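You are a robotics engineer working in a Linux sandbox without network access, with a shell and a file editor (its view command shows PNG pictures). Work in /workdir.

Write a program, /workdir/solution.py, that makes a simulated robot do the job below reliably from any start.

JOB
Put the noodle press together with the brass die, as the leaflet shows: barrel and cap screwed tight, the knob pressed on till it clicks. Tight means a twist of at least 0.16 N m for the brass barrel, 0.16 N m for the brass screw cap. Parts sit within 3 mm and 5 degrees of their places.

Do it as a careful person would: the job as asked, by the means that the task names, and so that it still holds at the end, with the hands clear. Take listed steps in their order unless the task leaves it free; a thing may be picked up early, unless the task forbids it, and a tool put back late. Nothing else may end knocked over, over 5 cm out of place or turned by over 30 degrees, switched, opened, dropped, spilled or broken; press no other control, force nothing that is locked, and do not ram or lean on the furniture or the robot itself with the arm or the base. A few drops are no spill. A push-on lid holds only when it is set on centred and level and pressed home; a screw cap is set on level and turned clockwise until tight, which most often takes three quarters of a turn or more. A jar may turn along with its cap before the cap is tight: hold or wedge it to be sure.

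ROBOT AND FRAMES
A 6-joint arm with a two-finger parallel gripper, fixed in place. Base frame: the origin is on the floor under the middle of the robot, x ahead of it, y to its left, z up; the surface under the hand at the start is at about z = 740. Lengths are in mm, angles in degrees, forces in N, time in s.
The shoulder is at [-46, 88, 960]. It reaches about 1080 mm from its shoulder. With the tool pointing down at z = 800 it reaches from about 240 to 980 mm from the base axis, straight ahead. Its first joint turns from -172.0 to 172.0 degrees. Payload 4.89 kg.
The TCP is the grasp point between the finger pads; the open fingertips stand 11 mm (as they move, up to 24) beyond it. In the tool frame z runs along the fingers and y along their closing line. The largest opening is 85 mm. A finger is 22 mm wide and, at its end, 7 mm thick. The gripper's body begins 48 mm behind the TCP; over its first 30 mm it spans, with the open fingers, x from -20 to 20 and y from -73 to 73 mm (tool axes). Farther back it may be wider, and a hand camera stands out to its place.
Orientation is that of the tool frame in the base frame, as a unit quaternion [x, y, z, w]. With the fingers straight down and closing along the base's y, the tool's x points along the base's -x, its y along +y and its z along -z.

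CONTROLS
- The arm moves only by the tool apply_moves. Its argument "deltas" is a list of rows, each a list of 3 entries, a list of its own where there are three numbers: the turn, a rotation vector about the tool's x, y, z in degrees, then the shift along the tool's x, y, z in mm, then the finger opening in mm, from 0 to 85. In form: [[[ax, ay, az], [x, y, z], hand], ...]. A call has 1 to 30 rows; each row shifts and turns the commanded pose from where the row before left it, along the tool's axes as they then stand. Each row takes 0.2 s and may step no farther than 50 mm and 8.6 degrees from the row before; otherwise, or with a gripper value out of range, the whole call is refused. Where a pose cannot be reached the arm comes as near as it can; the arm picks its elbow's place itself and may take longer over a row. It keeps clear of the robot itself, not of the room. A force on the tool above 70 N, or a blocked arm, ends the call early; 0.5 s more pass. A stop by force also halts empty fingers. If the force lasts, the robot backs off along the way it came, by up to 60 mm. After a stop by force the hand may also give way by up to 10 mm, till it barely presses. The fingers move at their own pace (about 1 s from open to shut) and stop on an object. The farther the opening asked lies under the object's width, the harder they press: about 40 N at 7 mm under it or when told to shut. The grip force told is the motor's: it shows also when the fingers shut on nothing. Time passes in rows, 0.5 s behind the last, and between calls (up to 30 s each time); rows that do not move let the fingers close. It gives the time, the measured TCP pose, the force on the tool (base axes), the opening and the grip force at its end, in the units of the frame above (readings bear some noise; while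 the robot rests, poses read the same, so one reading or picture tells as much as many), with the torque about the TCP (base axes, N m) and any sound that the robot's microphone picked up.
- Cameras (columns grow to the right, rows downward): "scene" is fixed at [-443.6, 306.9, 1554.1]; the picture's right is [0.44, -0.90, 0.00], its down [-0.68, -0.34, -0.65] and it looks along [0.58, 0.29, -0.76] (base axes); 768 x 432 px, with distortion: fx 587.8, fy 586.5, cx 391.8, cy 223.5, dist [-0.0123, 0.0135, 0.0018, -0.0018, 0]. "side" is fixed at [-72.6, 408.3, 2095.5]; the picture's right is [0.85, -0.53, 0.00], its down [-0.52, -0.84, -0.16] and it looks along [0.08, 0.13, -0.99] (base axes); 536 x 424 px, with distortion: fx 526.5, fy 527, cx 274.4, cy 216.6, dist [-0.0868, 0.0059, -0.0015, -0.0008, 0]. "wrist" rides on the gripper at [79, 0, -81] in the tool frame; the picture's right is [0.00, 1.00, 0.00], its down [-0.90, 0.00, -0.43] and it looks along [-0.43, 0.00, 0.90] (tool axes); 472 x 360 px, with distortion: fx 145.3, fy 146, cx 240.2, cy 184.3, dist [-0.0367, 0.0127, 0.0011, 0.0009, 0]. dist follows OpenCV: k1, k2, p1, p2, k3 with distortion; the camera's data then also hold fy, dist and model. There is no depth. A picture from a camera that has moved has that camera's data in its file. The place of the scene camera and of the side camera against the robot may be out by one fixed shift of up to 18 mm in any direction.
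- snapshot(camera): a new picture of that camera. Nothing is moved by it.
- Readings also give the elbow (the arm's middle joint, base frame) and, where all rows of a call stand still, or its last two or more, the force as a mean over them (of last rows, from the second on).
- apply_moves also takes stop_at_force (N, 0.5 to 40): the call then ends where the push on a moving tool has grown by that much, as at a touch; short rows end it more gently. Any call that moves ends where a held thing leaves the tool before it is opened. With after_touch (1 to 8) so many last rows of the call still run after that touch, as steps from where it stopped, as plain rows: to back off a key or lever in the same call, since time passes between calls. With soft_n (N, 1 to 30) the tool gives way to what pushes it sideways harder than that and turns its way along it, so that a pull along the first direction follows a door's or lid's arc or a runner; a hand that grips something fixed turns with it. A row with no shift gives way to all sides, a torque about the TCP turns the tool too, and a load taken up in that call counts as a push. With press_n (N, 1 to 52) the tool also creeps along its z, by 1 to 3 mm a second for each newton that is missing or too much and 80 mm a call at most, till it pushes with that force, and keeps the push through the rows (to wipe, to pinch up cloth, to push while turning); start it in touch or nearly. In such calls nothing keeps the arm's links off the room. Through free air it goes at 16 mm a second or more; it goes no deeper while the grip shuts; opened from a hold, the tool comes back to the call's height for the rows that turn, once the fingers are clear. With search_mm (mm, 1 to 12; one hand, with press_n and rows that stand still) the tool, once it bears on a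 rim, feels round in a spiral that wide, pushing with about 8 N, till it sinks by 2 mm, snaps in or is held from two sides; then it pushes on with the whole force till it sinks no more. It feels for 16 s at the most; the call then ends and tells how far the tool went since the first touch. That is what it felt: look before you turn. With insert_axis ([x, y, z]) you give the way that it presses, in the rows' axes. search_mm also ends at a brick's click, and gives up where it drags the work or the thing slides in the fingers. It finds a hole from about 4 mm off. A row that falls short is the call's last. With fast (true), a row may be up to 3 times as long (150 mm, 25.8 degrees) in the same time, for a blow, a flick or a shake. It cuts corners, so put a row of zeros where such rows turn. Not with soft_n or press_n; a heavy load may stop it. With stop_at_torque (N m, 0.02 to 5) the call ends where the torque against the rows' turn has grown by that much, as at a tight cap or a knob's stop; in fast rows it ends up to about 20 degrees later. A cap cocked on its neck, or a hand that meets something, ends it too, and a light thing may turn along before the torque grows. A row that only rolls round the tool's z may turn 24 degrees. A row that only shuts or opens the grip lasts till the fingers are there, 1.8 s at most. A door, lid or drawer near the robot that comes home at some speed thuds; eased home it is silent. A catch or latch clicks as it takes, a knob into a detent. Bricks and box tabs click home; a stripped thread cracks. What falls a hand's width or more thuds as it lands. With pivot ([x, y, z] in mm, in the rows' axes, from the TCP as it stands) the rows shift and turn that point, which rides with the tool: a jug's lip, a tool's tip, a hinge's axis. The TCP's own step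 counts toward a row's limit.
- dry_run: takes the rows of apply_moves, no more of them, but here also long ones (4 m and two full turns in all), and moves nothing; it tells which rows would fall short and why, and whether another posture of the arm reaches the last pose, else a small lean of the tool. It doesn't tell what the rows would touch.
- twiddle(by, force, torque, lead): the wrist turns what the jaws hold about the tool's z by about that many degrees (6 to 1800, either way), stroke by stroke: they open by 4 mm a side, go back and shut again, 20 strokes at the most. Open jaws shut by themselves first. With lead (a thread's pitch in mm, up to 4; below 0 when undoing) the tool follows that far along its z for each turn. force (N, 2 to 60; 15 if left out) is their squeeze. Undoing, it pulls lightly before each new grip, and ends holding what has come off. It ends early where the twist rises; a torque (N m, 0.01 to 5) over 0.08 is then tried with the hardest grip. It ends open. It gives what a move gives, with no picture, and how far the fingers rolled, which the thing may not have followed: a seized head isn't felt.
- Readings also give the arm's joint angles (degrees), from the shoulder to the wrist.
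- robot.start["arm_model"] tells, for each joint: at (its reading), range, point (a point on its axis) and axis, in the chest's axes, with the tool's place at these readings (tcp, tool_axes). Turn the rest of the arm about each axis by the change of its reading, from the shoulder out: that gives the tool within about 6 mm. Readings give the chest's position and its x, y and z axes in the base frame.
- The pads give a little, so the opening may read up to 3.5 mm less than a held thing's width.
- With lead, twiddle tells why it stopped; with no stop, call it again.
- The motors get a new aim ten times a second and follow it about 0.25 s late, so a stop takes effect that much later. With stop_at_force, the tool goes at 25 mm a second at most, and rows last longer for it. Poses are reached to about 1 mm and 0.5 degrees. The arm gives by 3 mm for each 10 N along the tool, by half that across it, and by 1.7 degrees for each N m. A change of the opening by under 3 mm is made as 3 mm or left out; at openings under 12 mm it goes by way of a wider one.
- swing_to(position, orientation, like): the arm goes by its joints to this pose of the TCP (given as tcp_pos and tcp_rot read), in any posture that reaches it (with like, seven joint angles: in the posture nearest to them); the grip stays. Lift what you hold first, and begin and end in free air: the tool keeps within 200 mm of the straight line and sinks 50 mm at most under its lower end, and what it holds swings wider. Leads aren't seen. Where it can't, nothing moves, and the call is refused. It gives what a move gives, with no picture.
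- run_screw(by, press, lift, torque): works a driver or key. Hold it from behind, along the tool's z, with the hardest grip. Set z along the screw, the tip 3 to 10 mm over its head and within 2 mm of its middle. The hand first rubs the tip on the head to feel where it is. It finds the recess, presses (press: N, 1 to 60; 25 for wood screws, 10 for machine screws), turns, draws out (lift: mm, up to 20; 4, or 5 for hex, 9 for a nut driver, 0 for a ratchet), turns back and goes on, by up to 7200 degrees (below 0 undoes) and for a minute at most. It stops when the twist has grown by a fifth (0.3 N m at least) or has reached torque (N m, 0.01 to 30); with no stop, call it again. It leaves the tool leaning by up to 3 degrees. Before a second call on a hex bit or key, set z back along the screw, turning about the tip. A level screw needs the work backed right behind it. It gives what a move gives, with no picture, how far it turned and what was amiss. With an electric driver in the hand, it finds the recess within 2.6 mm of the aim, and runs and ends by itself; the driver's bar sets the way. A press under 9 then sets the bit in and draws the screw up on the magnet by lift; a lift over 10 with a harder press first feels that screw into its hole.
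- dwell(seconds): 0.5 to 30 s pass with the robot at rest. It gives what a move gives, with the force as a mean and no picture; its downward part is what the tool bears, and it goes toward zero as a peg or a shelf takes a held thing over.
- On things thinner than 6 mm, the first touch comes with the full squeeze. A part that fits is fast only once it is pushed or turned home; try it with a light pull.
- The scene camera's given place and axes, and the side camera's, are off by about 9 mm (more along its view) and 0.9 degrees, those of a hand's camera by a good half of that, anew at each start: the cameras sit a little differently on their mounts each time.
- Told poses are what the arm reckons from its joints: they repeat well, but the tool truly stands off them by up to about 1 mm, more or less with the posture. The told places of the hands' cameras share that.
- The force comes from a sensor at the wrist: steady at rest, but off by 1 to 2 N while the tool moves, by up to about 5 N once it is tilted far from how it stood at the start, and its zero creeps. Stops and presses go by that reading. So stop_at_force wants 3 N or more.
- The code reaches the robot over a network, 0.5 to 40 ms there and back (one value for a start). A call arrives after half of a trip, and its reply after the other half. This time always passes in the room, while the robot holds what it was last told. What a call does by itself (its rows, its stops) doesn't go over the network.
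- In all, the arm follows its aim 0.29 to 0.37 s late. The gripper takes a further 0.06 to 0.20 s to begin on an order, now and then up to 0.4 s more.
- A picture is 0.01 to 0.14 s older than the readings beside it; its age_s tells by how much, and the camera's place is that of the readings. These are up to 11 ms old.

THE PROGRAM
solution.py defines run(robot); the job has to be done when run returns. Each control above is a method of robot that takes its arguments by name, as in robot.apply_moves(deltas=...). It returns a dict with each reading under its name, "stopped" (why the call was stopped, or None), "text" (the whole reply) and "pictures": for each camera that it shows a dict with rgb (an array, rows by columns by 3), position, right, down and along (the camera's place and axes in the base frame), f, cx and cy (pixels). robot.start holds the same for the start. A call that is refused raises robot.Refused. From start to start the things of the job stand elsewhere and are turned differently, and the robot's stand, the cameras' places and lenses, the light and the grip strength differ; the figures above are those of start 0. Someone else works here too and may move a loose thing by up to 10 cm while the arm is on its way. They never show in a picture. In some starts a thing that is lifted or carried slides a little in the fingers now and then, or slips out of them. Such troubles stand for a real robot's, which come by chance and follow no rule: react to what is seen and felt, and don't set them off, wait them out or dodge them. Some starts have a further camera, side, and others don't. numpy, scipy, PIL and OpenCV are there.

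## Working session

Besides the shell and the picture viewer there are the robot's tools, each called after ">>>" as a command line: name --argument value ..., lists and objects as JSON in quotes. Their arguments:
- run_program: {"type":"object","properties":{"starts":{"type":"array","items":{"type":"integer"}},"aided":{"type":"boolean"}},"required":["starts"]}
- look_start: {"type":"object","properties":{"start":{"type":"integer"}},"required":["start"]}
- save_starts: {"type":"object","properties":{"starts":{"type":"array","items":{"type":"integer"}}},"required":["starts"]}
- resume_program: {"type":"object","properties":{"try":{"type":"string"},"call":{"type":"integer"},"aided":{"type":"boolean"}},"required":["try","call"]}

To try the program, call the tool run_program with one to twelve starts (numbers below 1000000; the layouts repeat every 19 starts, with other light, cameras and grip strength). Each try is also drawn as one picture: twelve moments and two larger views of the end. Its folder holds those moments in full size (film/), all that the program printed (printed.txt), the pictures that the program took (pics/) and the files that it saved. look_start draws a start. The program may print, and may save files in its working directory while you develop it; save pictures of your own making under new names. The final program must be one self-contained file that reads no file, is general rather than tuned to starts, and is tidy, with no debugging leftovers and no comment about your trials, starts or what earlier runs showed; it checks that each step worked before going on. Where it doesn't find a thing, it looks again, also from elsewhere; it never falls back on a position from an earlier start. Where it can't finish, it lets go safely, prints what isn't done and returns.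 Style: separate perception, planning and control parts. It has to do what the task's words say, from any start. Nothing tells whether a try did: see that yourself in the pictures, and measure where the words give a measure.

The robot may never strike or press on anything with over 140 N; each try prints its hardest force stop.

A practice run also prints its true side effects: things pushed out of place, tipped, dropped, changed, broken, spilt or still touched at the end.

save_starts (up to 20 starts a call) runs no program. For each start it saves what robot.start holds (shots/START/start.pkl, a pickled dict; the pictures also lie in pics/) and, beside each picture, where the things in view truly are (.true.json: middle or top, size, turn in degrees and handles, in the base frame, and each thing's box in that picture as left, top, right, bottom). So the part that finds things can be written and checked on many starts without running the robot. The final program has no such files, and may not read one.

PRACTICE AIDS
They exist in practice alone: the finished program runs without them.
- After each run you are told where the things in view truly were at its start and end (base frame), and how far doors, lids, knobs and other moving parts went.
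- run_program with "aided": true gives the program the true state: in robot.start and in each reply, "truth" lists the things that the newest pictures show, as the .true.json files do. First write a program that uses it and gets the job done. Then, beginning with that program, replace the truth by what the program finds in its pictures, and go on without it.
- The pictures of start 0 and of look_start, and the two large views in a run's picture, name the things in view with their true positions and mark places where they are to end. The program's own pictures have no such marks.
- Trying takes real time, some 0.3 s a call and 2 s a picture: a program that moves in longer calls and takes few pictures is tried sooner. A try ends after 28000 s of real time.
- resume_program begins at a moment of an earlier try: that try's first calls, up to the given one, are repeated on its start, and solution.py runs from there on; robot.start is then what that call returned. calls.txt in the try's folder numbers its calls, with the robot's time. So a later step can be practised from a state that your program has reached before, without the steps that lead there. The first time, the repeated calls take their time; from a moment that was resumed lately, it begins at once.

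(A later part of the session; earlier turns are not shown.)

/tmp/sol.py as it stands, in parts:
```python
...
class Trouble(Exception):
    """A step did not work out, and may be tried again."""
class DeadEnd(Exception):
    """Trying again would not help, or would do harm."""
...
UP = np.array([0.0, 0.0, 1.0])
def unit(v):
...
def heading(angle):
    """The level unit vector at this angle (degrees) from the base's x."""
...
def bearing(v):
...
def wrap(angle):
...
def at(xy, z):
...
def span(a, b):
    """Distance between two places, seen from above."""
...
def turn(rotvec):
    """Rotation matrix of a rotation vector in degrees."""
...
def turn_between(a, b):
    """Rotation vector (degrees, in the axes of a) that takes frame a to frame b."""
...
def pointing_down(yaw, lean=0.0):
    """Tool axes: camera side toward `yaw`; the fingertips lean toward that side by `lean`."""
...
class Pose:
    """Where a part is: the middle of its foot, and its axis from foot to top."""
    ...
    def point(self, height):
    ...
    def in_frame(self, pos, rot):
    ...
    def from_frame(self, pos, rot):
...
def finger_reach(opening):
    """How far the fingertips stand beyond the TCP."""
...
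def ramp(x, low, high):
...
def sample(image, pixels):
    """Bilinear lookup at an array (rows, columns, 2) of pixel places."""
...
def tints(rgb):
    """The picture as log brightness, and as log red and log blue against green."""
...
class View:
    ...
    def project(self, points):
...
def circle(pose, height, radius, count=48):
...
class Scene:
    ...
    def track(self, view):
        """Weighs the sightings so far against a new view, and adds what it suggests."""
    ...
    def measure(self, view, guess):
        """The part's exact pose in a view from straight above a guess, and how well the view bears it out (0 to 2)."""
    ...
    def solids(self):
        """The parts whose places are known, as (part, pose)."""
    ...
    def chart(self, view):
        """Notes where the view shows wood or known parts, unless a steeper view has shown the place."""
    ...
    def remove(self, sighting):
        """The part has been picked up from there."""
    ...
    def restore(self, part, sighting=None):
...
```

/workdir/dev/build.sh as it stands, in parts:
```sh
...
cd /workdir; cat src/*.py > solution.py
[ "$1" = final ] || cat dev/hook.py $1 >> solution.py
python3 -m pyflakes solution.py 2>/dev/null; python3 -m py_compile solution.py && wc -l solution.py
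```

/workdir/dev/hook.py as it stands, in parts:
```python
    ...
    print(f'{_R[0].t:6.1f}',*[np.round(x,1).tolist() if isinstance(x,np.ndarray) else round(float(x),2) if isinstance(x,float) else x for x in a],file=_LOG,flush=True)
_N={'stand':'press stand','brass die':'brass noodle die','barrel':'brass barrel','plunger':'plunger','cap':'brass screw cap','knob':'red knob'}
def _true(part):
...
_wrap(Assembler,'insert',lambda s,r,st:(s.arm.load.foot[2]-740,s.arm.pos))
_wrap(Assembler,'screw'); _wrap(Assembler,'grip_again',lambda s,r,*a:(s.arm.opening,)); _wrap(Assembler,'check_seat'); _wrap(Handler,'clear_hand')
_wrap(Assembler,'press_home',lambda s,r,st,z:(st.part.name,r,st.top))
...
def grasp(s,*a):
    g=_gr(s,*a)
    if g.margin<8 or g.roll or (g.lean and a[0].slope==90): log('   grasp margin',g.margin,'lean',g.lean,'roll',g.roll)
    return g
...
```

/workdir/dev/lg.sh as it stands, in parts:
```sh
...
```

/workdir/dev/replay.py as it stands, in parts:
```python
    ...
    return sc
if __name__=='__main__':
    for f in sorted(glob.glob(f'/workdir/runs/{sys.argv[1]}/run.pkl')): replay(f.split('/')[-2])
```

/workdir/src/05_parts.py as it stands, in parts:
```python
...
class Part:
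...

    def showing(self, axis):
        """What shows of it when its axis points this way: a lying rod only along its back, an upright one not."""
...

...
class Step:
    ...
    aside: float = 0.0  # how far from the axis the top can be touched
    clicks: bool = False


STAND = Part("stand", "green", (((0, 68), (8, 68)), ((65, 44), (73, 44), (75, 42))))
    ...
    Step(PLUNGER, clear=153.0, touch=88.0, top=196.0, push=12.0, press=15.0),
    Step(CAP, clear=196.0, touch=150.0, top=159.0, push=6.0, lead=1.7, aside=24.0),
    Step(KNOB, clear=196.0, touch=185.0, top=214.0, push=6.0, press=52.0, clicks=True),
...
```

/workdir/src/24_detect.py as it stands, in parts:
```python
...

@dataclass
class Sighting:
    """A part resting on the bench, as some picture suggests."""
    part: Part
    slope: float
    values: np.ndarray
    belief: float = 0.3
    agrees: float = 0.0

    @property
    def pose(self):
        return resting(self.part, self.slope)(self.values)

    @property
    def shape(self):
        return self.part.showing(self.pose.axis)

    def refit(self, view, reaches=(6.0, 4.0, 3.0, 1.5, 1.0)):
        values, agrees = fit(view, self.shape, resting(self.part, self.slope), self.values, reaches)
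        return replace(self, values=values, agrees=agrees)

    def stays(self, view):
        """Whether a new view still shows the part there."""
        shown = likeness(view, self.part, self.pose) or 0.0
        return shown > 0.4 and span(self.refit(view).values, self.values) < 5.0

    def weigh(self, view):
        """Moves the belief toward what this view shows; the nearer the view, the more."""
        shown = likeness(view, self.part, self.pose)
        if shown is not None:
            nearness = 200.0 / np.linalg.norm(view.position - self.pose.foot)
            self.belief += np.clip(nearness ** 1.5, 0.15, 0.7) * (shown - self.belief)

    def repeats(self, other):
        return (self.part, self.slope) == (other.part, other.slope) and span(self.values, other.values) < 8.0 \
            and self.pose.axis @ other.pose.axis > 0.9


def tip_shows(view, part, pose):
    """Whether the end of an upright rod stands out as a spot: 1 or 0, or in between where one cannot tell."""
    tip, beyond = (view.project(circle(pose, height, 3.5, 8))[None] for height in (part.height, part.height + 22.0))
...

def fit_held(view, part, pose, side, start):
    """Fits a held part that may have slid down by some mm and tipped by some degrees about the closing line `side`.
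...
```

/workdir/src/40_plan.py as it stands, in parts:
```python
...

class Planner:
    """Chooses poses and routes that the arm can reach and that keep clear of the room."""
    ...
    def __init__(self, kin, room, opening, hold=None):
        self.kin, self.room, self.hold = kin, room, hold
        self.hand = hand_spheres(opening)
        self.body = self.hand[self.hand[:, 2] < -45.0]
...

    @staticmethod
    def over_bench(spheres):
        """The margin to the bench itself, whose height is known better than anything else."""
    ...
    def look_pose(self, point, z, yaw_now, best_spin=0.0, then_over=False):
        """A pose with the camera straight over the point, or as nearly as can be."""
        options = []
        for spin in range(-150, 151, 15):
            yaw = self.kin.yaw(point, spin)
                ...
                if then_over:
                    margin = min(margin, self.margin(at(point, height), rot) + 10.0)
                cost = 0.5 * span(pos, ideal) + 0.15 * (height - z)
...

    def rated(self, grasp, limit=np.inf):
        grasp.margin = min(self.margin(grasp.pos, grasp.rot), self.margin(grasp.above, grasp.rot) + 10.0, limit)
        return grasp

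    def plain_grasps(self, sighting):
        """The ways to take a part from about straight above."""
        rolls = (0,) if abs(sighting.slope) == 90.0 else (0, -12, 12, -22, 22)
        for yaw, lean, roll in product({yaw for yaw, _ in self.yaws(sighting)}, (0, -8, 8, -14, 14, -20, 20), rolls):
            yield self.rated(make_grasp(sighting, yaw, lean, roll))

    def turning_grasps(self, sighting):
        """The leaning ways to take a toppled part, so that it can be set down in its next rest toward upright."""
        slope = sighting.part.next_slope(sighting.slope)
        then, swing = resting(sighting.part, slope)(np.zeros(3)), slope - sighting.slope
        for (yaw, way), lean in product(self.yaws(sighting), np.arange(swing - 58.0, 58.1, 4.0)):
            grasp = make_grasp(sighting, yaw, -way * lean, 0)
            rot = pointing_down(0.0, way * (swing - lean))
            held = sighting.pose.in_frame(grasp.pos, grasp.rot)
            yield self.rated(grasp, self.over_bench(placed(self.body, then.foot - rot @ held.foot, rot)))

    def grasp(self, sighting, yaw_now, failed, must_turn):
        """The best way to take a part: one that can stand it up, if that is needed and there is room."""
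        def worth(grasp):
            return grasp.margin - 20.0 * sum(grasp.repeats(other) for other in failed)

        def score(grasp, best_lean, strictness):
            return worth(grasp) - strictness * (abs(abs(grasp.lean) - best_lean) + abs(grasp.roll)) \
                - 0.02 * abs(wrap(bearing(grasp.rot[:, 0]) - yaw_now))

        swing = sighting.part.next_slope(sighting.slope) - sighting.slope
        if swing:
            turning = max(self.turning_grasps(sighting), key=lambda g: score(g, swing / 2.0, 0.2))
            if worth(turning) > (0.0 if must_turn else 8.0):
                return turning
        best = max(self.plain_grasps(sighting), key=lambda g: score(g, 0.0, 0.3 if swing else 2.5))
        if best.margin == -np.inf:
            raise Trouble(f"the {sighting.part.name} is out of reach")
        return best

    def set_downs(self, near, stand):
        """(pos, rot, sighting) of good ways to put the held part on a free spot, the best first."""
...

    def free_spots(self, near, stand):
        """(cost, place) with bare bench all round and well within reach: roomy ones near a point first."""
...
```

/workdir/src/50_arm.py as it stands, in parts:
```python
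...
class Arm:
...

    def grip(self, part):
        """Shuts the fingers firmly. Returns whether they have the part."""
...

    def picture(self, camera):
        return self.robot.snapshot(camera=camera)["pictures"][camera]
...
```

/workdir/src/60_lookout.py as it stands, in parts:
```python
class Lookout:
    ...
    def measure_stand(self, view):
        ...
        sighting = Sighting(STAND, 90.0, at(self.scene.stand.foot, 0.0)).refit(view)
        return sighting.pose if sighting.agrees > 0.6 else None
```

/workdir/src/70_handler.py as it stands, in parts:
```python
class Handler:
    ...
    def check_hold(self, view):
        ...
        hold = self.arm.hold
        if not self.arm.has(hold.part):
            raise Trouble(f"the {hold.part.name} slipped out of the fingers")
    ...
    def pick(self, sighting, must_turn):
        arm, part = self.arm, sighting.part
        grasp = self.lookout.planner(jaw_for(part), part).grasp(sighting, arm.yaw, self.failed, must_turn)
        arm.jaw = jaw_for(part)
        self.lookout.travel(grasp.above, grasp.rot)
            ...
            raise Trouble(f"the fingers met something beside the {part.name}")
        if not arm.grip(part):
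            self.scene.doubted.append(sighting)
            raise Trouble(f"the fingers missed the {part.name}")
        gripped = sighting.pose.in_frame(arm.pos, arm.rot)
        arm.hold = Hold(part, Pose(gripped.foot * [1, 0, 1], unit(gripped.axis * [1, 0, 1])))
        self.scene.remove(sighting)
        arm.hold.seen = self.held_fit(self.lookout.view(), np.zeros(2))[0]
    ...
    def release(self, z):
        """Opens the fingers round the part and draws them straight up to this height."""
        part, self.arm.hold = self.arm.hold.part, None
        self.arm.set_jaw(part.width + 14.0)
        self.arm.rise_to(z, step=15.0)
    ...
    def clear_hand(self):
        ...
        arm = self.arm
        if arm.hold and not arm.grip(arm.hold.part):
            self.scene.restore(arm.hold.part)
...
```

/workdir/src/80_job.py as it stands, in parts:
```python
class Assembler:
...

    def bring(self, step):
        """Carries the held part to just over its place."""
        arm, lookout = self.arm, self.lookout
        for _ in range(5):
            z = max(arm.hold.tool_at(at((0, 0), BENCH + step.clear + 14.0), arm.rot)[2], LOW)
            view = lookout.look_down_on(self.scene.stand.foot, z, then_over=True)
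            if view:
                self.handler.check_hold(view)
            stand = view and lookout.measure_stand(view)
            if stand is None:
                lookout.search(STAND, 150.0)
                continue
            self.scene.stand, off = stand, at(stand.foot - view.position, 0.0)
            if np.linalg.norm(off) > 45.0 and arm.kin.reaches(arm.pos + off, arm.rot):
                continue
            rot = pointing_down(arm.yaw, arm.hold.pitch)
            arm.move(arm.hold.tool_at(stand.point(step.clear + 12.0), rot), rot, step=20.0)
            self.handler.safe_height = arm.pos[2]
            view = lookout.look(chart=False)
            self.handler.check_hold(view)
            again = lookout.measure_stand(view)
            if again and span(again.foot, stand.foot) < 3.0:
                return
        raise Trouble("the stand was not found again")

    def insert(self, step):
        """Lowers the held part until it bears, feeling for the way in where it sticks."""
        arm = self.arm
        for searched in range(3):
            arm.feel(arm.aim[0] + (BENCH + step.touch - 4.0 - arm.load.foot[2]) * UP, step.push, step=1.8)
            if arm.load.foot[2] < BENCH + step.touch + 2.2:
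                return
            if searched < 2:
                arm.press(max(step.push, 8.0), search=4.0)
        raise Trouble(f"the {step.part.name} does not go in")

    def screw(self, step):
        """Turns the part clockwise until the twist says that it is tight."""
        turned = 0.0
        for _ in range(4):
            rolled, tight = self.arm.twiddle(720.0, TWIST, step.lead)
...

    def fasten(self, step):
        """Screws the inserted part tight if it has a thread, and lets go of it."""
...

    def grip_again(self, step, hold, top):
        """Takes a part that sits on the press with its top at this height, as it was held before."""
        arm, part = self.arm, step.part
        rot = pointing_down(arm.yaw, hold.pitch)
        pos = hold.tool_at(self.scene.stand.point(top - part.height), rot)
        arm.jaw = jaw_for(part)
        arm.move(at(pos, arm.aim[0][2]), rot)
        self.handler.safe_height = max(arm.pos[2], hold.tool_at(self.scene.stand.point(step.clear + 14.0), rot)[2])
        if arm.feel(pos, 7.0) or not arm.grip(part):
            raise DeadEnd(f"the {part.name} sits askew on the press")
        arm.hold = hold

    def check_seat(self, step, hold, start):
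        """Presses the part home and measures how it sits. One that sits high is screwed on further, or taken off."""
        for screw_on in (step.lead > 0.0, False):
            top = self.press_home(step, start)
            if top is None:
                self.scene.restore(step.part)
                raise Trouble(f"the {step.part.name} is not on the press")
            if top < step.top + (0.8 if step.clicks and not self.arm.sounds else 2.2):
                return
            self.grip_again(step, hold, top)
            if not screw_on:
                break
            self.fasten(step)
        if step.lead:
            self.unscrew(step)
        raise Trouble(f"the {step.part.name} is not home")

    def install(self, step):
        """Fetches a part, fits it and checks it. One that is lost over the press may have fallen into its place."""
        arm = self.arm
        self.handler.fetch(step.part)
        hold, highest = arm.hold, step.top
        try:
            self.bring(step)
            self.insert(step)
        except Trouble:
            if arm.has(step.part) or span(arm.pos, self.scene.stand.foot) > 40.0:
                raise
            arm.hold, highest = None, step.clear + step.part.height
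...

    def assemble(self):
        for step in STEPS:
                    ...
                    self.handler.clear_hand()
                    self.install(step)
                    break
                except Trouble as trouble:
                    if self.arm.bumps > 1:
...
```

View /workdir/v/a.png

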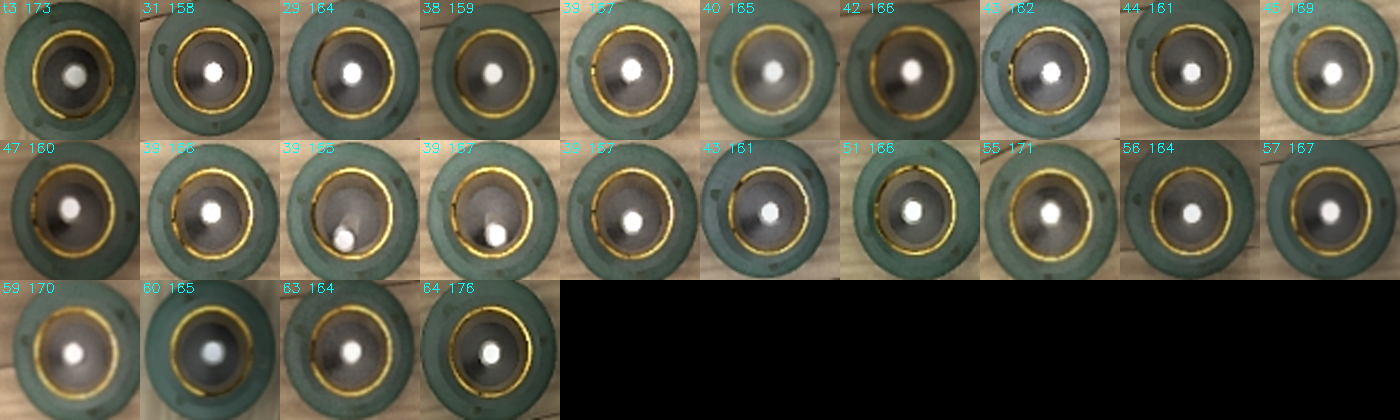

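```bash
cd /workdir && cp -r src dev/src_019 && cat > dev/ed.py <<'EOF'
def sub(path, old, new):
    path='/workdir/'+path
    s=open(path).read(); assert s.count(old)==1,(path,old,s.count(old)); open(path,'w').write(s.replace(old,new))
def between(path, first, last, new):
    """replaces from `first` up to (not including) `last`"""
    path='/workdir/'+path
    s=open(path).read(); a=s.index(first); b=s.index(last,a+1) if last else len(s); open(path,'w').write(s[:a]+new+s[b:])
EOF
python3 - <<'EOF'
import sys; sys.path.insert(0,'dev')
from ed import *
sub('src/05_parts.py','''    def showing(self, axis):''','''    @property
    def length(self):
        """The distance between the two faces by which it can be taken end-on."""
        return self.pieces[0][-1][0] if self.rod else self.height

    def showing(self, axis):''')
sub('src/05_parts.py','''    clicks: bool = False
''','''    clicks: bool = False
    over_rod: bool = False  # it goes over the plunger's rod while that can still lean
''')
sub('src/05_parts.py','top=159.0, push=6.0, lead=1.7, aside=24.0),','top=159.0, push=6.0, lead=1.7, aside=24.0, over_rod=True),')

sub('src/24_detect.py','''def fit_held(''','''def rod_lean(view, upright):
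    """How far the end of the plunger's rod, a bright spot from above, stands off its upright place."""
    x, y = np.mgrid[-24.0:24.1:0.5, -24.0:24.1:0.5]
    offsets = np.dstack([x, y, np.zeros(x.shape)])
    light = sample(view.rgb.min(axis=2), view.project(upright + offsets))
    spot = (ndimage.gaussian_filter(light, 6.0) - ndimage.gaussian_filter(light, 12.0)) * (np.hypot(x, y) < 15.0)
    lean = offsets[np.unravel_index(spot.argmax(), spot.shape)]
    return lean if spot.max() > 30.0 and np.linalg.norm(lean) > 2.0 else np.zeros(3)


def fit_held(''')

between('src/40_plan.py','@dataclass\nclass Hold:','class Planner:','''@dataclass
class Hold:
    """A part in the hand."""
    part: Part
    pose: Pose                  # in the tool frame
    width: float                # between the fingers
    slopes: tuple               # the rests in which it may be put down
    seen: np.ndarray = None     # how the camera saw it when it was gripped

    @property
    def pitch(self):
        """Angle between the part and a part that hangs upright in line with the tool."""
        return np.degrees(np.arctan2(self.pose.axis[0], -self.pose.axis[2]))

    def tool_at(self, foot, rot):
        return foot - rot @ self.pose.foot

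    def tilted_to(self, slope):
        """The tool axes, as near to pointing down at yaw 0 as can be, that give the part's axis this slope."""
        axis = pointing_down(0.0) @ self.pose.axis
        angle = slope - np.degrees(np.arctan2(axis[2], np.hypot(*axis[:2])))
        return turn(angle * heading(bearing(axis) - 90.0)) @ pointing_down(0.0)


def jaw_for(width):
    return float(np.clip(width + 18.0, 44.0, 85.0))


@dataclass
class Grasp:
    pos: np.ndarray
    rot: np.ndarray
    above: np.ndarray   # where the straight approach begins
    width: float
    lean: float
    roll: float = 0.0
    margin: float = 0.0

    def repeats(self, other):
        return span(self.pos, other.pos) < 15.0 and np.linalg.norm(turn_between(self.rot, other.rot)) < 15.0

    def hold(self, sighting, pos, rot):
        """The hold that it gives with the tool at this pose. Fingers that close across a part centre it."""
        part, pose = sighting.part, sighting.pose.in_frame(pos, rot)
        if self.width != part.width:
            return Hold(part, pose, self.width, (sighting.slope,))
        return Hold(part, Pose(pose.foot * [1, 0, 1], unit(pose.axis * [1, 0, 1])), self.width, part.slopes)


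def rise_over(part, pose, pos):
    """How far the TCP must rise from `pos` for the fingertips to clear the part."""
    top = max(pose.point(h)[2] + r * np.hypot(*pose.axis[:2]) for piece in part.pieces for h, r in piece)
    return max(top + 36.0 - pos[2], 20.0)


def tool_for(tips, rot, width, gap):
    """The TCP that has the fingertips at this place, or as far short of it as keeps this gap to the bench."""
    lowest = tips[2] - 11.0 * abs(rot[2, 0]) - (jaw_for(width) / 2.0 + 7.0) * abs(rot[2, 1])
    return tips + (min((BENCH + gap - lowest) / rot[2, 2], 0.0) - finger_reach(width)) * rot[:, 2]


def cross_grasp(sighting, yaw, lean, roll):
    """Pinches the part across its axis; `roll` turns the hand about that axis."""
    part, pose = sighting.part, sighting.pose
    rolled = turn(roll * pose.axis)
    rot = rolled @ pointing_down(yaw, lean)
    tips = pose.point(part.pinch_at(sighting.slope)) + 12.0 * rot[:, 2]
    if lean and part.height < 20.0:
        tips = tips + 6.0 * np.sign(rot[2, 0]) * rot[:, 0]
    pos = tool_for(tips, rot, part.width, 3.0 if lean else 4.0)
    return Grasp(pos, rot, pos + rise_over(part, pose, pos) * rolled[:, 2], part.width, lean, roll)


def end_grasp(sighting, way, lean):
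    """Pinches a lying part along its axis, which takes no room at its sides; the fingertips stay over a rod."""
    part, pose = sighting.part, sighting.pose
    down = unit(pose.axis[2] * pose.axis - UP)
    rot = np.column_stack([np.cross(way * pose.axis, down), way * pose.axis, down]) @ turn([0.0, lean, 0.0])
    pos = tool_for(pose.point(part.length / 2.0) + (-8.5 if part.rod else 5.0) * rot[:, 2], rot, part.length, 3.0)
    return Grasp(pos, rot, pos - rise_over(part, pose, pos) * down, part.length, lean)


''')
sub('src/40_plan.py','''                    margin = min(margin, self.margin(at(point, height), rot) + 10.0)''','''                    margin = min(margin, empty.margin(at(point, height), rot) + 10.0)''')
sub('src/40_plan.py','''        options = []
        for spin in range(-150, 151, 15):''','''        options, empty = [], self.with_opening(self.opening)
        for spin in range(-150, 151, 15):''')
sub('src/40_plan.py','''        self.kin, self.room, self.hold = kin, room, hold
''','''        self.kin, self.room, self.opening, self.hold = kin, room, opening, hold
''')
sub('src/40_plan.py','''    @staticmethod
    def over_bench''','''    def with_opening(self, opening):
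        """A planner for the empty hand at this opening."""
        return Planner(self.kin, self.room, opening)

    @staticmethod
    def over_bench''')
between('src/40_plan.py','    def rated(self','    def free_spots','''    def rated(self, grasp, limit=np.inf):
        grasp.margin = min(self.margin(grasp.pos, grasp.rot), self.margin(grasp.above, grasp.rot) + 10.0, limit)
        return grasp

    def plain_grasps(self, sighting):
        """The ways to take a part from about straight above."""
        rolls = (0,) if abs(sighting.slope) == 90.0 else (0, -12, 12, -22, 22)
        for yaw, lean, roll in product({yaw for yaw, _ in self.yaws(sighting)}, (0, -8, 8, -14, 14, -20, 20), rolls):
            yield self.rated(cross_grasp(sighting, yaw, lean, roll))

    def end_grasps(self, sighting):
        """The ways to take a lying part by its ends, to move it away from something close by its side."""
        hand = self.with_opening(jaw_for(sighting.part.length))
        for way, lean in product((1.0, -1.0), range(-40, 41, 10)) if abs(sighting.slope) != 90.0 else ():
            yield hand.rated(end_grasp(sighting, way, lean), limit=8.0)

    def turning_grasps(self, sighting):
        """The leaning ways to take a toppled part, so that it can be set down in its next rest toward upright."""
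        slope = sighting.part.next_slope(sighting.slope)
        then, swing = resting(sighting.part, slope)(np.zeros(3)), slope - sighting.slope
        for (yaw, way), lean in product(self.yaws(sighting), np.arange(swing - 58.0, 58.1, 4.0)):
            grasp = cross_grasp(sighting, yaw, -way * lean, 0)
            rot = pointing_down(0.0, way * (swing - lean))
            held = sighting.pose.in_frame(grasp.pos, grasp.rot)
            yield self.rated(grasp, self.over_bench(placed(self.body, then.foot - rot @ held.foot, rot)))

    def grasp(self, sighting, yaw_now, failed, must_turn):
        """The best way to take a part: one that can stand it up, if that is needed and there is room."""
        def worth(grasp):
            return grasp.margin - 20.0 * sum(grasp.repeats(other) for other in failed)

        def score(grasp, best_lean, strictness):
            return worth(grasp) - strictness * (abs(abs(grasp.lean) - best_lean) + abs(grasp.roll)) \\
                - 0.02 * abs(wrap(bearing(grasp.rot[:, 0]) - yaw_now))

        swing = sighting.part.next_slope(sighting.slope) - sighting.slope
        if swing:
            turning = max(self.turning_grasps(sighting), key=lambda g: score(g, swing / 2.0, 0.2))
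            if worth(turning) > (0.0 if must_turn else 8.0):
                return turning
        best = max(self.plain_grasps(sighting), key=lambda g: score(g, 0.0, 0.3 if swing else 2.5))
        if worth(best) < 0.0:
            best = max([best, *self.end_grasps(sighting)], key=lambda g: score(g, 0.0, 0.15))
        if best.margin == -np.inf:
            raise DeadEnd(f"the {sighting.part.name} is out of reach")
        return best

    def set_downs(self, near, stand):
        """(pos, rot, sighting) of good ways to put the held part on a free spot, the best first."""
        hold, empty = self.hold, self.with_opening(jaw_for(self.hold.part.width))
        for slope in sorted(hold.slopes, reverse=True):
            tilted, options = hold.tilted_to(slope), []
            if -tilted[2, 2] < np.cos(np.radians(self.STEEPEST)):
                continue
            for (cost, spot), spin in product(self.free_spots(near, stand), range(-150, 151, 20)):
                rot = turn(self.kin.yaw(spot, spin) * UP) @ tilted
                sighting = Sighting(hold.part, slope, at(spot, bearing(rot @ hold.pose.axis)), belief=0.7)
                pos = hold.tool_at(sighting.pose.foot, rot)
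                margin = min(self.margin(pos, rot), self.margin(pos + 60.0 * UP, rot))
                if abs(slope) != 90.0 and margin > 0.0:
                    margin = min(margin, max(grasp.margin for grasp in empty.turning_grasps(sighting)))
                if margin > 0.0:
                    options.append((margin - cost - 0.02 * abs(spin), pos, rot, sighting))
            for option in sorted(options, key=lambda option: -option[0])[:20]:
                yield option[1:]

''')
between('src/50_arm.py','    def grip(self','    def picture','''    def grip(self, width):
        """Shuts the fingers firmly. Returns whether they have something of this width."""
        self.set_jaw(width - 12.0)
        return self.has(width)

    def has(self, width):
        return abs(self.opening - width) < 3.5

''')
open('src/60_lookout.py','a').write('')
sub('src/60_lookout.py','''        return sighting.pose if sighting.agrees > 0.6 else None
''','''        return sighting.pose if sighting.agrees > 0.6 else None

    def sight_stand(self, z):
        """Measures the stand's place from straight above, seeking it if it has been moved. Returns that view."""
        arm = self.arm
        for _ in range(5):
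            view = self.look_down_on(self.scene.stand.foot, z, then_over=True)
            stand = view and self.measure_stand(view)
            if stand is None:
                self.search(STAND, 150.0)
                continue
            self.scene.stand, off = stand, at(stand.foot - view.position, 0.0)
            if np.linalg.norm(off) < 45.0 or not self.kin.reaches(arm.pos + off, arm.rot):
                return view
        raise Trouble("the stand was not found again")
''')
sub('src/70_handler.py','if not self.arm.has(hold.part):','if not self.arm.has(hold.width):')
sub('src/70_handler.py','''planner(jaw_for(part), part).grasp(sighting, arm.yaw, self.failed, must_turn)
        arm.jaw = jaw_for(part)''','''planner(jaw_for(part.width), part).grasp(sighting, arm.yaw, self.failed, must_turn)
        arm.jaw = jaw_for(grasp.width)''')
sub('src/70_handler.py','''        if not arm.grip(part):
            self.scene.doubted.append(sighting)
            raise Trouble(f"the fingers missed the {part.name}")
        gripped = sighting.pose.in_frame(arm.pos, arm.rot)
        arm.hold = Hold(part, Pose(gripped.foot * [1, 0, 1], unit(gripped.axis * [1, 0, 1])))
''','''        if not arm.grip(grasp.width):
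            self.scene.doubted.append(sighting)
            if arm.opening > grasp.width:
                self.failed.append(grasp)
            raise Trouble(f"the fingers missed the {part.name}")
        arm.hold = grasp.hold(sighting, arm.pos, arm.rot)
''')
sub('src/70_handler.py','''        part, self.arm.hold = self.arm.hold.part, None
        self.arm.set_jaw(part.width + 14.0)''','''        width, self.arm.hold = self.arm.hold.width, None
        self.arm.set_jaw(width + 14.0)''')
sub('src/70_handler.py','not arm.grip(arm.hold.part):','not arm.grip(arm.hold.width):')

between('src/80_job.py','    def bring(self','    def fasten','''    def bring(self, step):
        """Carries the held part to just over its place."""
        arm, lookout = self.arm, self.lookout
        for _ in range(3):
            view = lookout.sight_stand(max(arm.hold.tool_at((BENCH + step.clear + 14.0) * UP, arm.rot)[2], LOW))
            self.handler.check_hold(view)
            stand, rot = self.scene.stand, pointing_down(arm.yaw, arm.hold.pitch)
            lean = rod_lean(view, stand.point(step.clear)) if step.over_rod else np.zeros(3)
            arm.move(arm.hold.tool_at(stand.point(step.clear + 12.0) + 1.4 * lean, rot), rot, step=20.0)
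            self.handler.safe_height = arm.pos[2]
            view = lookout.look(chart=False)
            self.handler.check_hold(view)
            again = lookout.measure_stand(view)
            if again and span(again.foot, stand.foot) < 3.0:
                return
        raise Trouble("the stand is not where it was measured")

    def insert(self, step):
        """Lowers the held part until it bears, feeling for the way in where it sticks."""
        arm = self.arm
        target = arm.hold.tool_at(self.scene.stand.point(step.touch - 4.0), arm.aim[1])
        for searched in range(3):
            arm.feel(target, step.push, step=1.8)
            if arm.load.foot[2] < BENCH + step.touch + 2.2:
                return
            if searched < 2:
                arm.press(max(step.push, 8.0), search=4.0)
                target = at(arm.aim[0], target[2])
        raise Trouble(f"the {step.part.name} does not go in")

    def screw(self, step):
        """Turns the part clockwise until the twist says that it is tight. One that binds at once is turned back."""
        turned = 0.0
        for _ in range(4):
            rolled, tight = self.arm.twiddle(720.0, TWIST, step.lead)
            turned += rolled
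            if tight and turned > 180.0:
                return
            if tight:
                self.arm.twiddle(-turned - 180.0, 2.0 * TWIST, -step.lead)
                break
        raise Trouble(f"the {step.part.name} does not run on its thread")

''')
between('src/80_job.py','    def grip_again','    def assemble','''    def grip_again(self, step, hold, top):
        """Takes a part that sits on the press with its top at this height, as it was held before."""
        arm, part = self.arm, step.part
        rot = pointing_down(arm.yaw, hold.pitch)
        pos = hold.tool_at(self.scene.stand.point(top - part.height), rot)
        arm.jaw = jaw_for(hold.width)
        arm.move(at(pos, arm.aim[0][2]), rot)
        self.handler.safe_height = max(arm.pos[2], hold.tool_at(self.scene.stand.point(step.clear + 14.0), rot)[2])
        if arm.feel(pos, 7.0) or not arm.grip(hold.width):
            raise DeadEnd(f"the {part.name} sits askew on the press")
        arm.hold = hold

    def seat(self, step, hold, start):
        """Presses the part home and measures how it sits. Returns whether it is home; if not, it is gripped again."""
        stand, top = self.scene.stand, self.press_home(step, start)
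        if top is None:
            self.lookout.sight_stand(self.arm.pos[2])
            if span(stand.foot, self.scene.stand.foot) > 3.0:
                top = self.press_home(step, start)
        if top is None:
            self.scene.restore(step.part)
            raise Trouble(f"the {step.part.name} is not on the press")
        if top < step.top + (0.8 if step.clicks and not self.arm.sounds else 2.2):
            return True
        self.grip_again(step, hold, top)
        return False

    def install(self, step):
        """Fetches a part, fits it and checks it. One that is lost over the press may have fallen onto its place."""
        arm = self.arm
        self.handler.fetch(step.part)
        hold = arm.hold
        try:
            self.bring(step)
            self.insert(step)
        except Trouble:
            if arm.has(hold.width) or span(arm.pos, self.scene.stand.foot) > 40.0:
                raise
            arm.hold = None
            if self.seat(step, hold, step.clear + step.part.height):
                return
            self.insert(step)
        self.fasten(step)
        if not self.seat(step, hold, step.top):
            raise Trouble(f"the {step.part.name} is not home")

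''')
sub('src/80_job.py','''                    self.install(step)
                    break''','''                    self.install(step)
                    self.scene.mounted.append(step)
                    break''')
sub('dev/hook.py',"_wrap(Assembler,'check_seat')","_wrap(Assembler,'seat')")
sub('dev/hook.py',"if g.margin<8 or g.roll or (g.lean and a[0].slope==90): log('   grasp margin',g.margin,'lean',g.lean,'roll',g.roll)","if g.margin<=8 or g.roll or (g.lean and a[0].slope==90): log('   grasp margin',g.margin,'lean',g.lean,'roll',g.roll,'END' if g.width!=a[0].part.width else '')")
EOF
grep -n "make_grasp\|jaw_for(part)\|has(step\|\.has(" src/*.py dev/hook.py; dev/build.sh; awk 'length>120{print FILENAME": "FNR": "length}' src/*.py; cat dev/data.py | head -20; cat dev/droptest.py
```

```text
src/50_arm.py:106:        return self.has(width)
src/70_handler.py:16:        if not self.arm.has(hold.width):
src/80_job.py:116:            if arm.has(hold.width) or span(arm.pos, self.scene.stand.foot) > 40.0:
1749 solution.py
import pickle,glob,re,numpy as np,cv2,sys
sys.path.insert(0,'/workdir/dev')
from mont import mont
def sets():
    out={}
    for f in sorted(glob.glob('/workdir/runs/*/data.pkl')):
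        out[int(re.search(r'start(\d+)',f).group(1))]=pickle.load(open(f,'rb'))
    return out
def bgr(p): return np.ascontiguousarray(p['rgb'][:,:,::-1])
def lib(*parts):
    import types
    m=types.ModuleType('sol'); sys.modules['sol']=m
    src=''.join(open(f).read() for f in sorted(glob.glob('/workdir/src/*.py')))
    open('/tmp/sol.py','w').write(src)
    exec(compile(src,'/tmp/sol.py','exec'),m.__dict__); return m


def _drops(self):
    arm,h,lo=self.arm,self.handler,self.lookout
    rng=np.random.default_rng(int(abs(self.scene.stand.foot[0])*1000))
    def fetch(part):
        for k in range(3):
            try: h.clear_hand(); h.fetch(part); return True
            except Trouble as e:
                if 'not found' in str(e): break
        h.clear_hand(); return False
    for part,lean in SEQ:
        if not fetch(part): log('NOFETCH',part.name); continue
        pl=lo.planner(); spots=pl.free_spots(self.scene.stand.foot,self.scene.stand)
        spot=max(spots,key=lambda s:pl.room.clearance(np.array([[*s[1][:2],BENCH+20,60.]])))[1]
        rot=pointing_down(arm.kin.yaw(spot,rng.uniform(-120,120)),-lean)
        try:
            lo.travel(arm.hold.tool_at(at(spot,BENCH+rng.uniform(*HT)),rot),rot)
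        except Trouble: continue
        h.safe_height=arm.pos[2]; arm.hold=None; arm.set_jaw(part.width+6); arm._call('dwell',seconds=2); self.scene.restore(part)
        h.clear_hand(); arm.jaw=85; lo.look_down_on(spot,HIGH); t=_true(part); log('DROPPED',part.name,lean,t,f'p{len(_D)-1}')
        if SHOOT:
            try:
                for k in range(2):
                    rot=pointing_down(arm.kin.yaw(t[0],(-60,60)[k])); lo.travel(at(t[0],LOW+30)+60*rot[:,0],rot); lo.look()
                lo.look_down_on(t[0],LOW)
            except Trouble: pass
        ok=fetch(part); log('RESULT',part.name,'tilt',t[1],'OK' if ok else 'FAIL',_true(part))
        h.clear_hand()
Assembler.assemble=_drops
_print=print
def print(*a,**k):
    if k: _print(*a,**k)
SHOOT=False; HT=(50,130)
SEQ=[(PLUNGER,35),(KNOB,45),(BARREL,25),(KNOB,20),(PLUNGER,20),(CAP,58)]
```

```bash
cd /workdir/dev && cat > t70.py <<'EOF'
from rd import *
for name,p,part in (('019_start54',33,'plunger'),('019_start55',None,'barrel'),('019_start57',None,'barrel'),('019_start42',15,'barrel')):
    R=load(name); kin=M.Kinematics(R['start'])
    if p is None: p=[i for i,d in enumerate(R['D']) if 'locate' in d['name']][1]
    sc=scene(R,p); part=PARTS[part]; s,q=sc.measure(view(R['D'][p]),sc.best()[part])
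    pl=M.Planner(kin,M.Room(sc,part),M.jaw_for(part.width)); t=time.time()
    g=pl.grasp(s,0,[],False)
    print(name,p,s.slope,s.values.round(1),'->',g.pos.round(1),g.width,g.lean,g.roll,round(g.margin,1),[(e.lean,round(e.margin)) for e in pl.end_grasps(s)],time.time()-t)
    e=M.end_grasp(s,1.,20); h=e.hold(s,e.pos,e.rot); print(h.pose, h.tilted_to(s.slope).round(2).tolist())
    t=time.time(); o=next(M.Planner(kin,M.Room(sc,part),30,h).set_downs(e.pos,sc.stand)); print(o[0].round(1),o[1].round(2).tolist(),o[2].slope,o[2].values, h.pose.from_frame(o[0],o[1]),o[2].pose,time.time()-t)
EOF
python3 t70.py
```

```text
019_start54 33 -9.4 [400.  665.9 280.2] -> [386.9 706.6 794.6] 11.5 10 0.0 7.2 [(-40, -13), (-30, -14), (-20, -13), (-10, -8), (0, 1), (10, 7), (20, 8), (30, 8), (40, 8), (-40, 8), (-30, 8), (-20, 8), (-10, 7), (0, 1), (10, -8), (20, -13), (30, -14), (40, -13)] 0.06449079513549805
Pose(foot=array([ 1.75823806e-14, -5.75000000e+00,  3.28475000e+01]), axis=array([-1.97009404e-17,  1.00000000e+00, -1.03922563e-18])) [[1.0, -0.0, -0.0], [0.0, -0.99, 0.16], [-0.0, -0.16, -0.99]]
[336.6 524.3 795.1] [[-0.45, -0.88, 0.15], [-0.89, 0.44, -0.07], [-0.0, -0.16, -0.99]] -9.4 [298.8956296  543.34774358 153.2243282 ] Pose(foot=array([346.45824186, 519.34748242, 763.58283612]), axis=array([-0.88078912,  0.44444928, -0.16332596])) Pose(foot=array([346.45824186, 519.34748242, 763.58283612]), axis=array([-0.88078912,  0.44444928, -0.16332596])) 3.1705472469329834
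019_start55 15 -3.3 [-146.8  757.8   87.5] -> [-146.2  772.5  775.2] 50.8 0 0 22.0 [(-40, -36), (-30, -22), (-20, -8), (-10, 8), (0, 8), (10, 8), (20, 8), (30, 8), (40, 8), (-40, 8), (-30, 8), (-20, 8), (-10, 8), (0, 8), (10, 8), (20, 8), (30, 2), (40, -23)] 0.049103498458862305
Pose(foot=array([ 1.0841796e-15, -3.7250000e+01,  9.6800000e+00]), axis=array([ 1.13201625e-18,  1.00000000e+00, -1.74009933e-18])) [[1.0, -0.0, -0.0], [0.0, -1.0, 0.06], [-0.0, -0.06, -1.0]]
[-165.   797.7  776.9] [[0.69, 0.72, -0.04], [0.73, -0.69, 0.04], [-0.0, -0.06, -1.0]] -3.3 [-165.42661828  798.06170612  -43.52259576] Pose(foot=array([-192.39191169,  823.67103255,  769.35486087]), axis=array([ 0.72390049, -0.6874987 , -0.05756403])) Pose(foot=array([-192.39191169,  823.67103255,  769.35486087]), axis=array([ 0.72390049, -0.6874987 , -0.05756403])) 4.630861520767212
019_start57 15 -3.3 [-185.8  743.3  261.5] -> [-188.   728.8  775.2] 50.8 0 0 20.0 [(-40, -6), (-30, -4), (-20, -2), (-10, 1), (0, 6), (10, 8), (20, 8), (30, 8), (40, -9), (-40, -22), (-30, -10), (-20, 7), (-10, 8), (0, 6), (10, 1), (20, -2), (30, -4), (40, -6)] 0.05403399467468262
Pose(foot=array([-1.97880133e-14, -3.72500000e+01,  9.68000000e+00]), axis=array([-9.27632460e-18,  1.00000000e+00, -1.74009933e-18])) [[1.0, -0.0, -0.0], [0.0, -1.0, 0.06], [-0.0, -0.06, -1.0]]
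[-191.6  778.6  776.9] [[0.85, -0.52, 0.03], [-0.52, -0.85, 0.05], [-0.0, -0.06, -1.0]] -3.3 [-191.32392532  779.076199   -121.55232216] Pose(foot=array([-171.86417951,  810.76662251,  769.35486087]), axis=array([-0.52240928, -0.85074962, -0.05756403])) Pose(foot=array([-171.86417951,  810.76662251,  769.35486087]), axis=array([-0.52240928, -0.85074962, -0.05756403])) 4.560647010803223Traceback (most recent call last):
  File "/workdir/dev/t70.py", line 8, in <module>
    print(name,p,s.slope,s.values.round(1),'->',g.pos.round(1),g.width,g.lean,g.roll,round(g.margin,1),[(e.lean,round(e.margin)) for e in pl.end_grasps(s)],time.time()-t)
                                                                                                                ~~~~~^^^^^^^^^^
OverflowError: cannot convert float infinity to integer
```

```bash
cd /workdir && dev/lg.sh 019_start55 170 | sed -n 8,22p; dev/lg.sh 019_start57 170 | sed -n 9,24p; dev/lg.sh 019_start59 170 | sed -n 1,10p; cat dev/ov.py | head -30
```

```text
  84.8 press_home #44 p14 brass die 88.5 88.0
  90.9 locate #48 p15 barrel -3.3 [-146.8, 757.8, 87.5] 0.98 ([-148.0, 757.0, 768.0], 93, 87.0)
 103.2 pick #55 p17 50.7 [51.7, 0.0, 6.2] pitch -93.46 spin 7.8
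 120.4 set_down #60 p17 [-111.4, 763.6, 834.6] -3.3 [-125.0, 758.1, 383.8]
 125.5 locate #63 p18 barrel -3.3 [-123.5, 756.0, 24.5] 0.92 ([-124.0, 755.0, 768.0], 93, -35.0)
 125.5    grasp margin -6.58 lean 0 roll 22
 139.9 pick #70 p20 50.7 [51.6, -0.0, 10.3] pitch -93.43 spin 67.5
 155.7 set_down #75 p20 [7.2, 726.4, 834.3] -3.3 [-5.0, 718.1, 394.5]
 160.1 locate #78 p21 barrel -3.3 [-3.5, 716.6, 34.7] 0.89 ([-5.0, 716.0, 768.0], 93, 110.0)
 174.8 pick #85 p23 50.3 [42.2, 0.0, 38.9] pitch -54.14 spin 33.3
 189.1 set_down #90 p23 [0.1, 713.8, 849.9] 90.0 [-5.0, 718.1, 494.5]
 194.2 locate #93 p24 barrel 90.0 [-4.5, 717.9, 494.5] 0.9 ([-5.0, 718.0, 777.0], 0, -56.0)
 205.6 pick #100 p26 50.7 [-0.1, -0.0, 61.9] pitch -0.01 spin 0.1
 205.6    look_pose [195.0, 678.1, 740.0] 903.9 [225.2, 751.1, 953.9] margin 22.0
 214.1 bring #105 p28 [194.6, 678.1, 740.0] ([194.0, 678.0, 781.0], 0, 96.0) held ([193.0, 679.0, 877.0], 0, -73.0)
  97.1 press_home #46 p14 brass die 87.6 88.0
 102.1 locate #50 p15 barrel -3.3 [-185.8, 743.3, 261.5] 0.96 ([-186.0, 743.0, 768.0], 93, -98.0)
 118.2 pick #57 p17 50.8 [51.9, -0.0, 6.5] pitch -93.14 spin -162.7
 138.6 set_down #62 p17 [-222.0, 750.6, 834.5] -3.3 [-231.4, 739.1, 411.8]
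 143.1 locate #65 p18 barrel -3.3 [-232.6, 741.6, 51.5] 0.93 ([-233.0, 741.0, 768.0], 93, 110.0)
 143.1    grasp margin -4.83 lean 0 roll 22
 156.4 pick #72 p20 50.4 [51.5, -0.0, 11.8] pitch -93.23 spin 47.1
 176.7 set_down #78 p20 [-196.7, 512.5, 833.8] -3.3 [-191.4, 499.1, 472.8]
 180.4 locate #81 p21 barrel -3.3 [-192.0, 498.9, 472.8] 0.97 ([-192.0, 498.0, 768.0], 93, -163.0)
 194.1 pick #88 p23 50.4 [39.0, 0.0, 42.6] pitch -49.89 spin -5.1
 208.1 set_down #93 p23 [-184.8, 497.9, 850.3] 90.0 [-191.4, 499.1, 532.8]
 213.6 locate #96 p24 barrel 90.0 [-192.1, 499.7, 532.8] 1.0 ([-193.0, 500.0, 777.0], 0, -36.0)
 225.1 pick #103 p26 50.8 [0.4, -0.0, 60.9] pitch -0.11 spin 0.0
 225.1    look_pose [8.6, 659.1, 740.0] 902.9 [18.6, 737.5, 952.9] margin 22.0
 233.3 bring #108 p28 [8.7, 658.9, 740.0] ([8.0, 659.0, 781.0], 0, 98.0) held ([8.0, 659.0, 878.0], 0, -56.0)
 236.7 insert #109 p28 82.7 [8.8, 659.2, 883.6]
  28.8 get_bearings #18 p9 [4.7, 1.0, -1.1, -0.5, 0.4, 0.4] [521.8, 543.4, 740.0] ([522.0, 544.0, 781.0], 0, -152.0) {'stand': 0.99, 'cap': 0.98, 'barrel': 0.89, 'knob': 
  28.8 MODE ('none',)
  50.0 locate #22 p10 brass die 90.0 [501.5, 869.2, 0.0] 1.0 ([501.0, 869.0, 745.0], 0, -8.0)
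  50.0    grasp margin 22.0 lean 14 roll 0
  61.3 pick #29 p12 43.5 [-7.4, 0.0, 26.2] pitch 13.93 spin 159.3
  80.2 set_down #35 p12 [242.4, 583.7, 787.1] 90.0 [241.8, 583.4, 430.0]
  84.5 locate #38 p13 brass die 90.0 [242.3, 584.0, 430.0] 1.0 ([243.0, 584.0, 745.0], 0, 167.0)
  94.3 pick #45 p15 44.1 [0.3, 0.0, 26.7] pitch -0.11 spin 0.0
 103.0 bring #50 p17 [521.9, 543.7, 740.0] ([522.0, 544.0, 781.0], 0, -152.0) held ([522.0, 544.0, 841.0], 0, 146.0)
 106.7 insert #51 p17 80.2 [522.1, 543.9, 846.9]
import numpy as np,cv2
def overlay(M,v,part,pose,r=45,Z=7,edges=True):
    c=v.project(pose.point(part.height/2)); x0,y0=int(c[0])-r,int(c[1])-r
    im=cv2.copyMakeBorder(v.rgb[:,:,::-1].astype(np.uint8),300,300,300,300,0)[y0+300:y0+300+2*r,x0+300:x0+300+2*r]
    im=cv2.resize(im,None,fx=Z,fy=Z,interpolation=cv2.INTER_CUBIC)
    g=M.find_edges(v,part,pose,1.5)
    f=lambda p:(int((p[0]-x0+.5)*Z),int((p[1]-y0+.5)*Z))
    for p,q,w in zip(v.project(g.points),g.pixels,g.weights):
        cv2.circle(im,f(p),1,(255,255,0),-1)
        if w>.2 and edges: cv2.circle(im,f(q),1,(0,0,255),-1)
    return im
```

```bash
cd /workdir/dev && cat > t71.py <<'EOF'
from rd import *
def roommap(sc,c,r=200):
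    im=np.dstack([sc.bare*200]*3).astype(np.uint8)
    im=cv2.resize(im,None,fx=8,fy=8,interpolation=cv2.INTER_NEAREST)
    f=lambda p:(int((p[1]-sc.corner[1])*2+4),int((p[0]-sc.corner[0])*2+4))
    for part,pose in sc.solids():
        cv2.line(im,f(pose.foot),f(pose.point(part.height)),(0,0,255),2); cv2.circle(im,f(pose.foot),int(part.radius*2),(0,128,255),1); cv2.putText(im,part.name,f(pose.foot),0,.5,(255,0,0),1)
    x,y=f(c); return cv2.resize(cv2.copyMakeBorder(im,600,600,600,600,0)[y+600-2*r:y+600+2*r,x+600-2*r:x+600+2*r],(472,472),interpolation=cv2.INTER_AREA)
if __name__=='__main__':
    out=[]
    for name,p in (('019_start55',18),('019_start57',18)):
        R=load(name); kin=M.Kinematics(R['start']); sc=scene(R,15); part=M.BARREL
        s=sc.best()[part]; sc.remove(sc.best()[M.DIE]) if M.DIE in sc.best() else None; a=roommap(sc,s.values); sc.remove(s)
        t=R['D'][p]['truth']['brass barrel']['centre']
        sc.restore(part); v=view(R['D'][p]); sc.track(v); sc.chart(v)
        out.append(np.hstack([a,roommap(sc,s.values),cv2.copyMakeBorder(bgr(R['D'][p]['pic']),56,56,0,0,0)]))
    cv2.imwrite('/workdir/v/a.png',np.vstack(out))
EOF
python3 t71.py
```

```text
(no output)
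```

View /workdir/v/a.png

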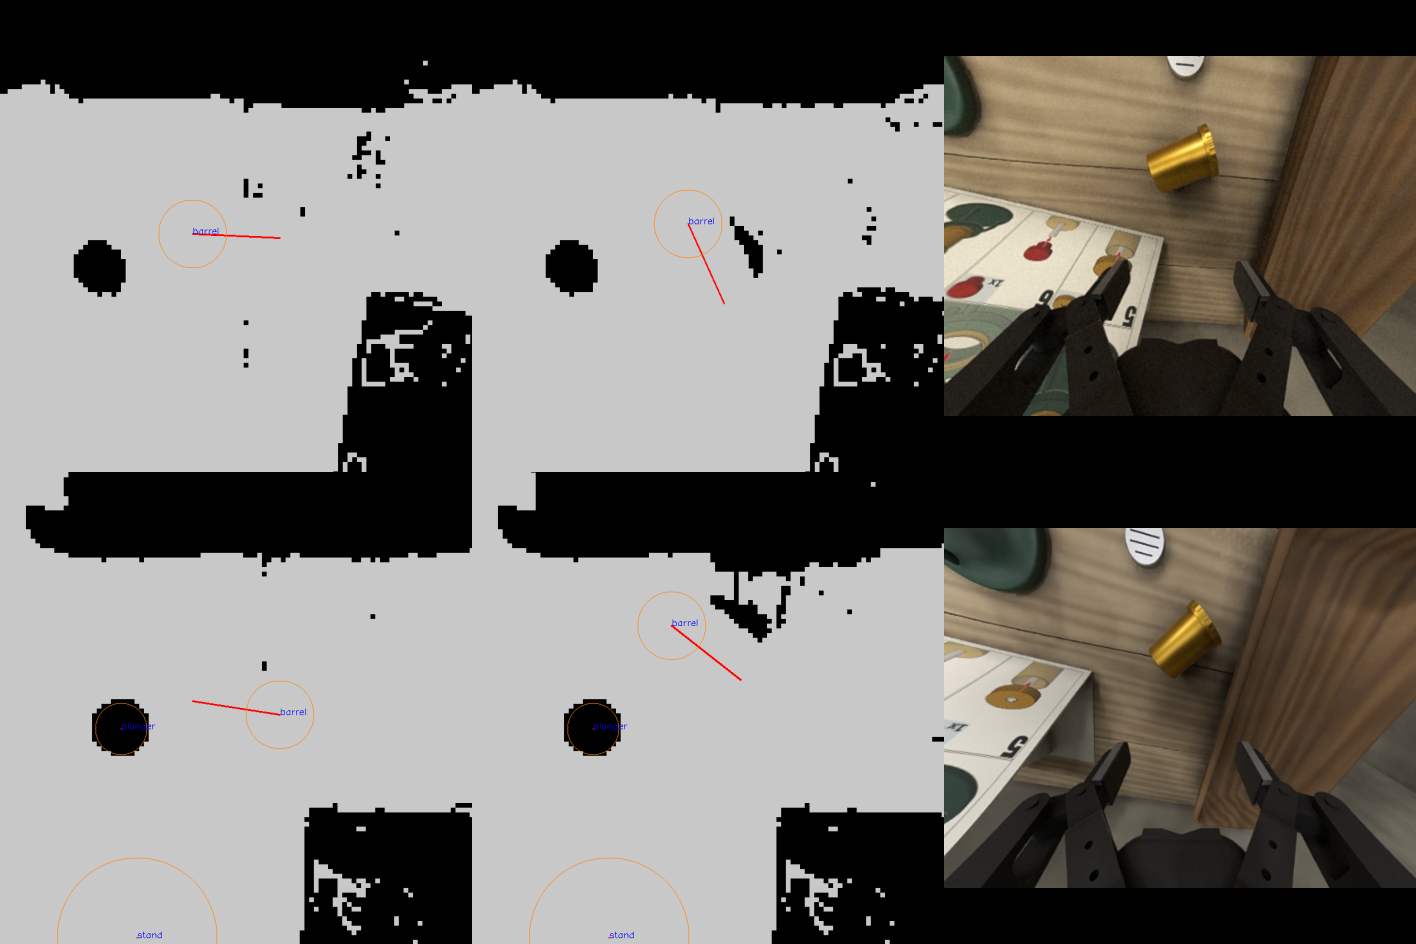

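```bash
cd /workdir/dev && cat > t72.py <<'EOF'
from rd import *
out=[]
for name,p in (('019_start55',18),('019_start57',18),('019_start42',15),('019_start54',19)):
    R=load(name); d=R['D'][p]; v=view(d); tint=d['tint']
    light,red,blue=M.tints(v.rgb)
    off=np.hypot(red-tint[0],blue-tint[1])+(light<4); typ=off<=max(.06,np.percentile(off,1))
    u,w,l=red-np.median(red[typ]),blue-np.median(blue[typ]),light-np.median(light[typ])
    f=lambda x,a,b:cv2.applyColorMap((M.ramp(x,a,b)*255).astype(np.uint8),cv2.COLORMAP_JET)
    row=[bgr(d['pic']),cv2.cvtColor((v.classes['wood']*255).astype(np.uint8),cv2.COLOR_GRAY2BGR),f(u,-.3,.3),f(w,-.3,.3),f(l,-1.5,.5)]
    out.append(np.hstack([x[30:230,130:400] for x in row]))
cv2.imwrite('/workdir/v/a.png',np.vstack(out))
EOF
python3 t72.py
```

```text
(no output)
```

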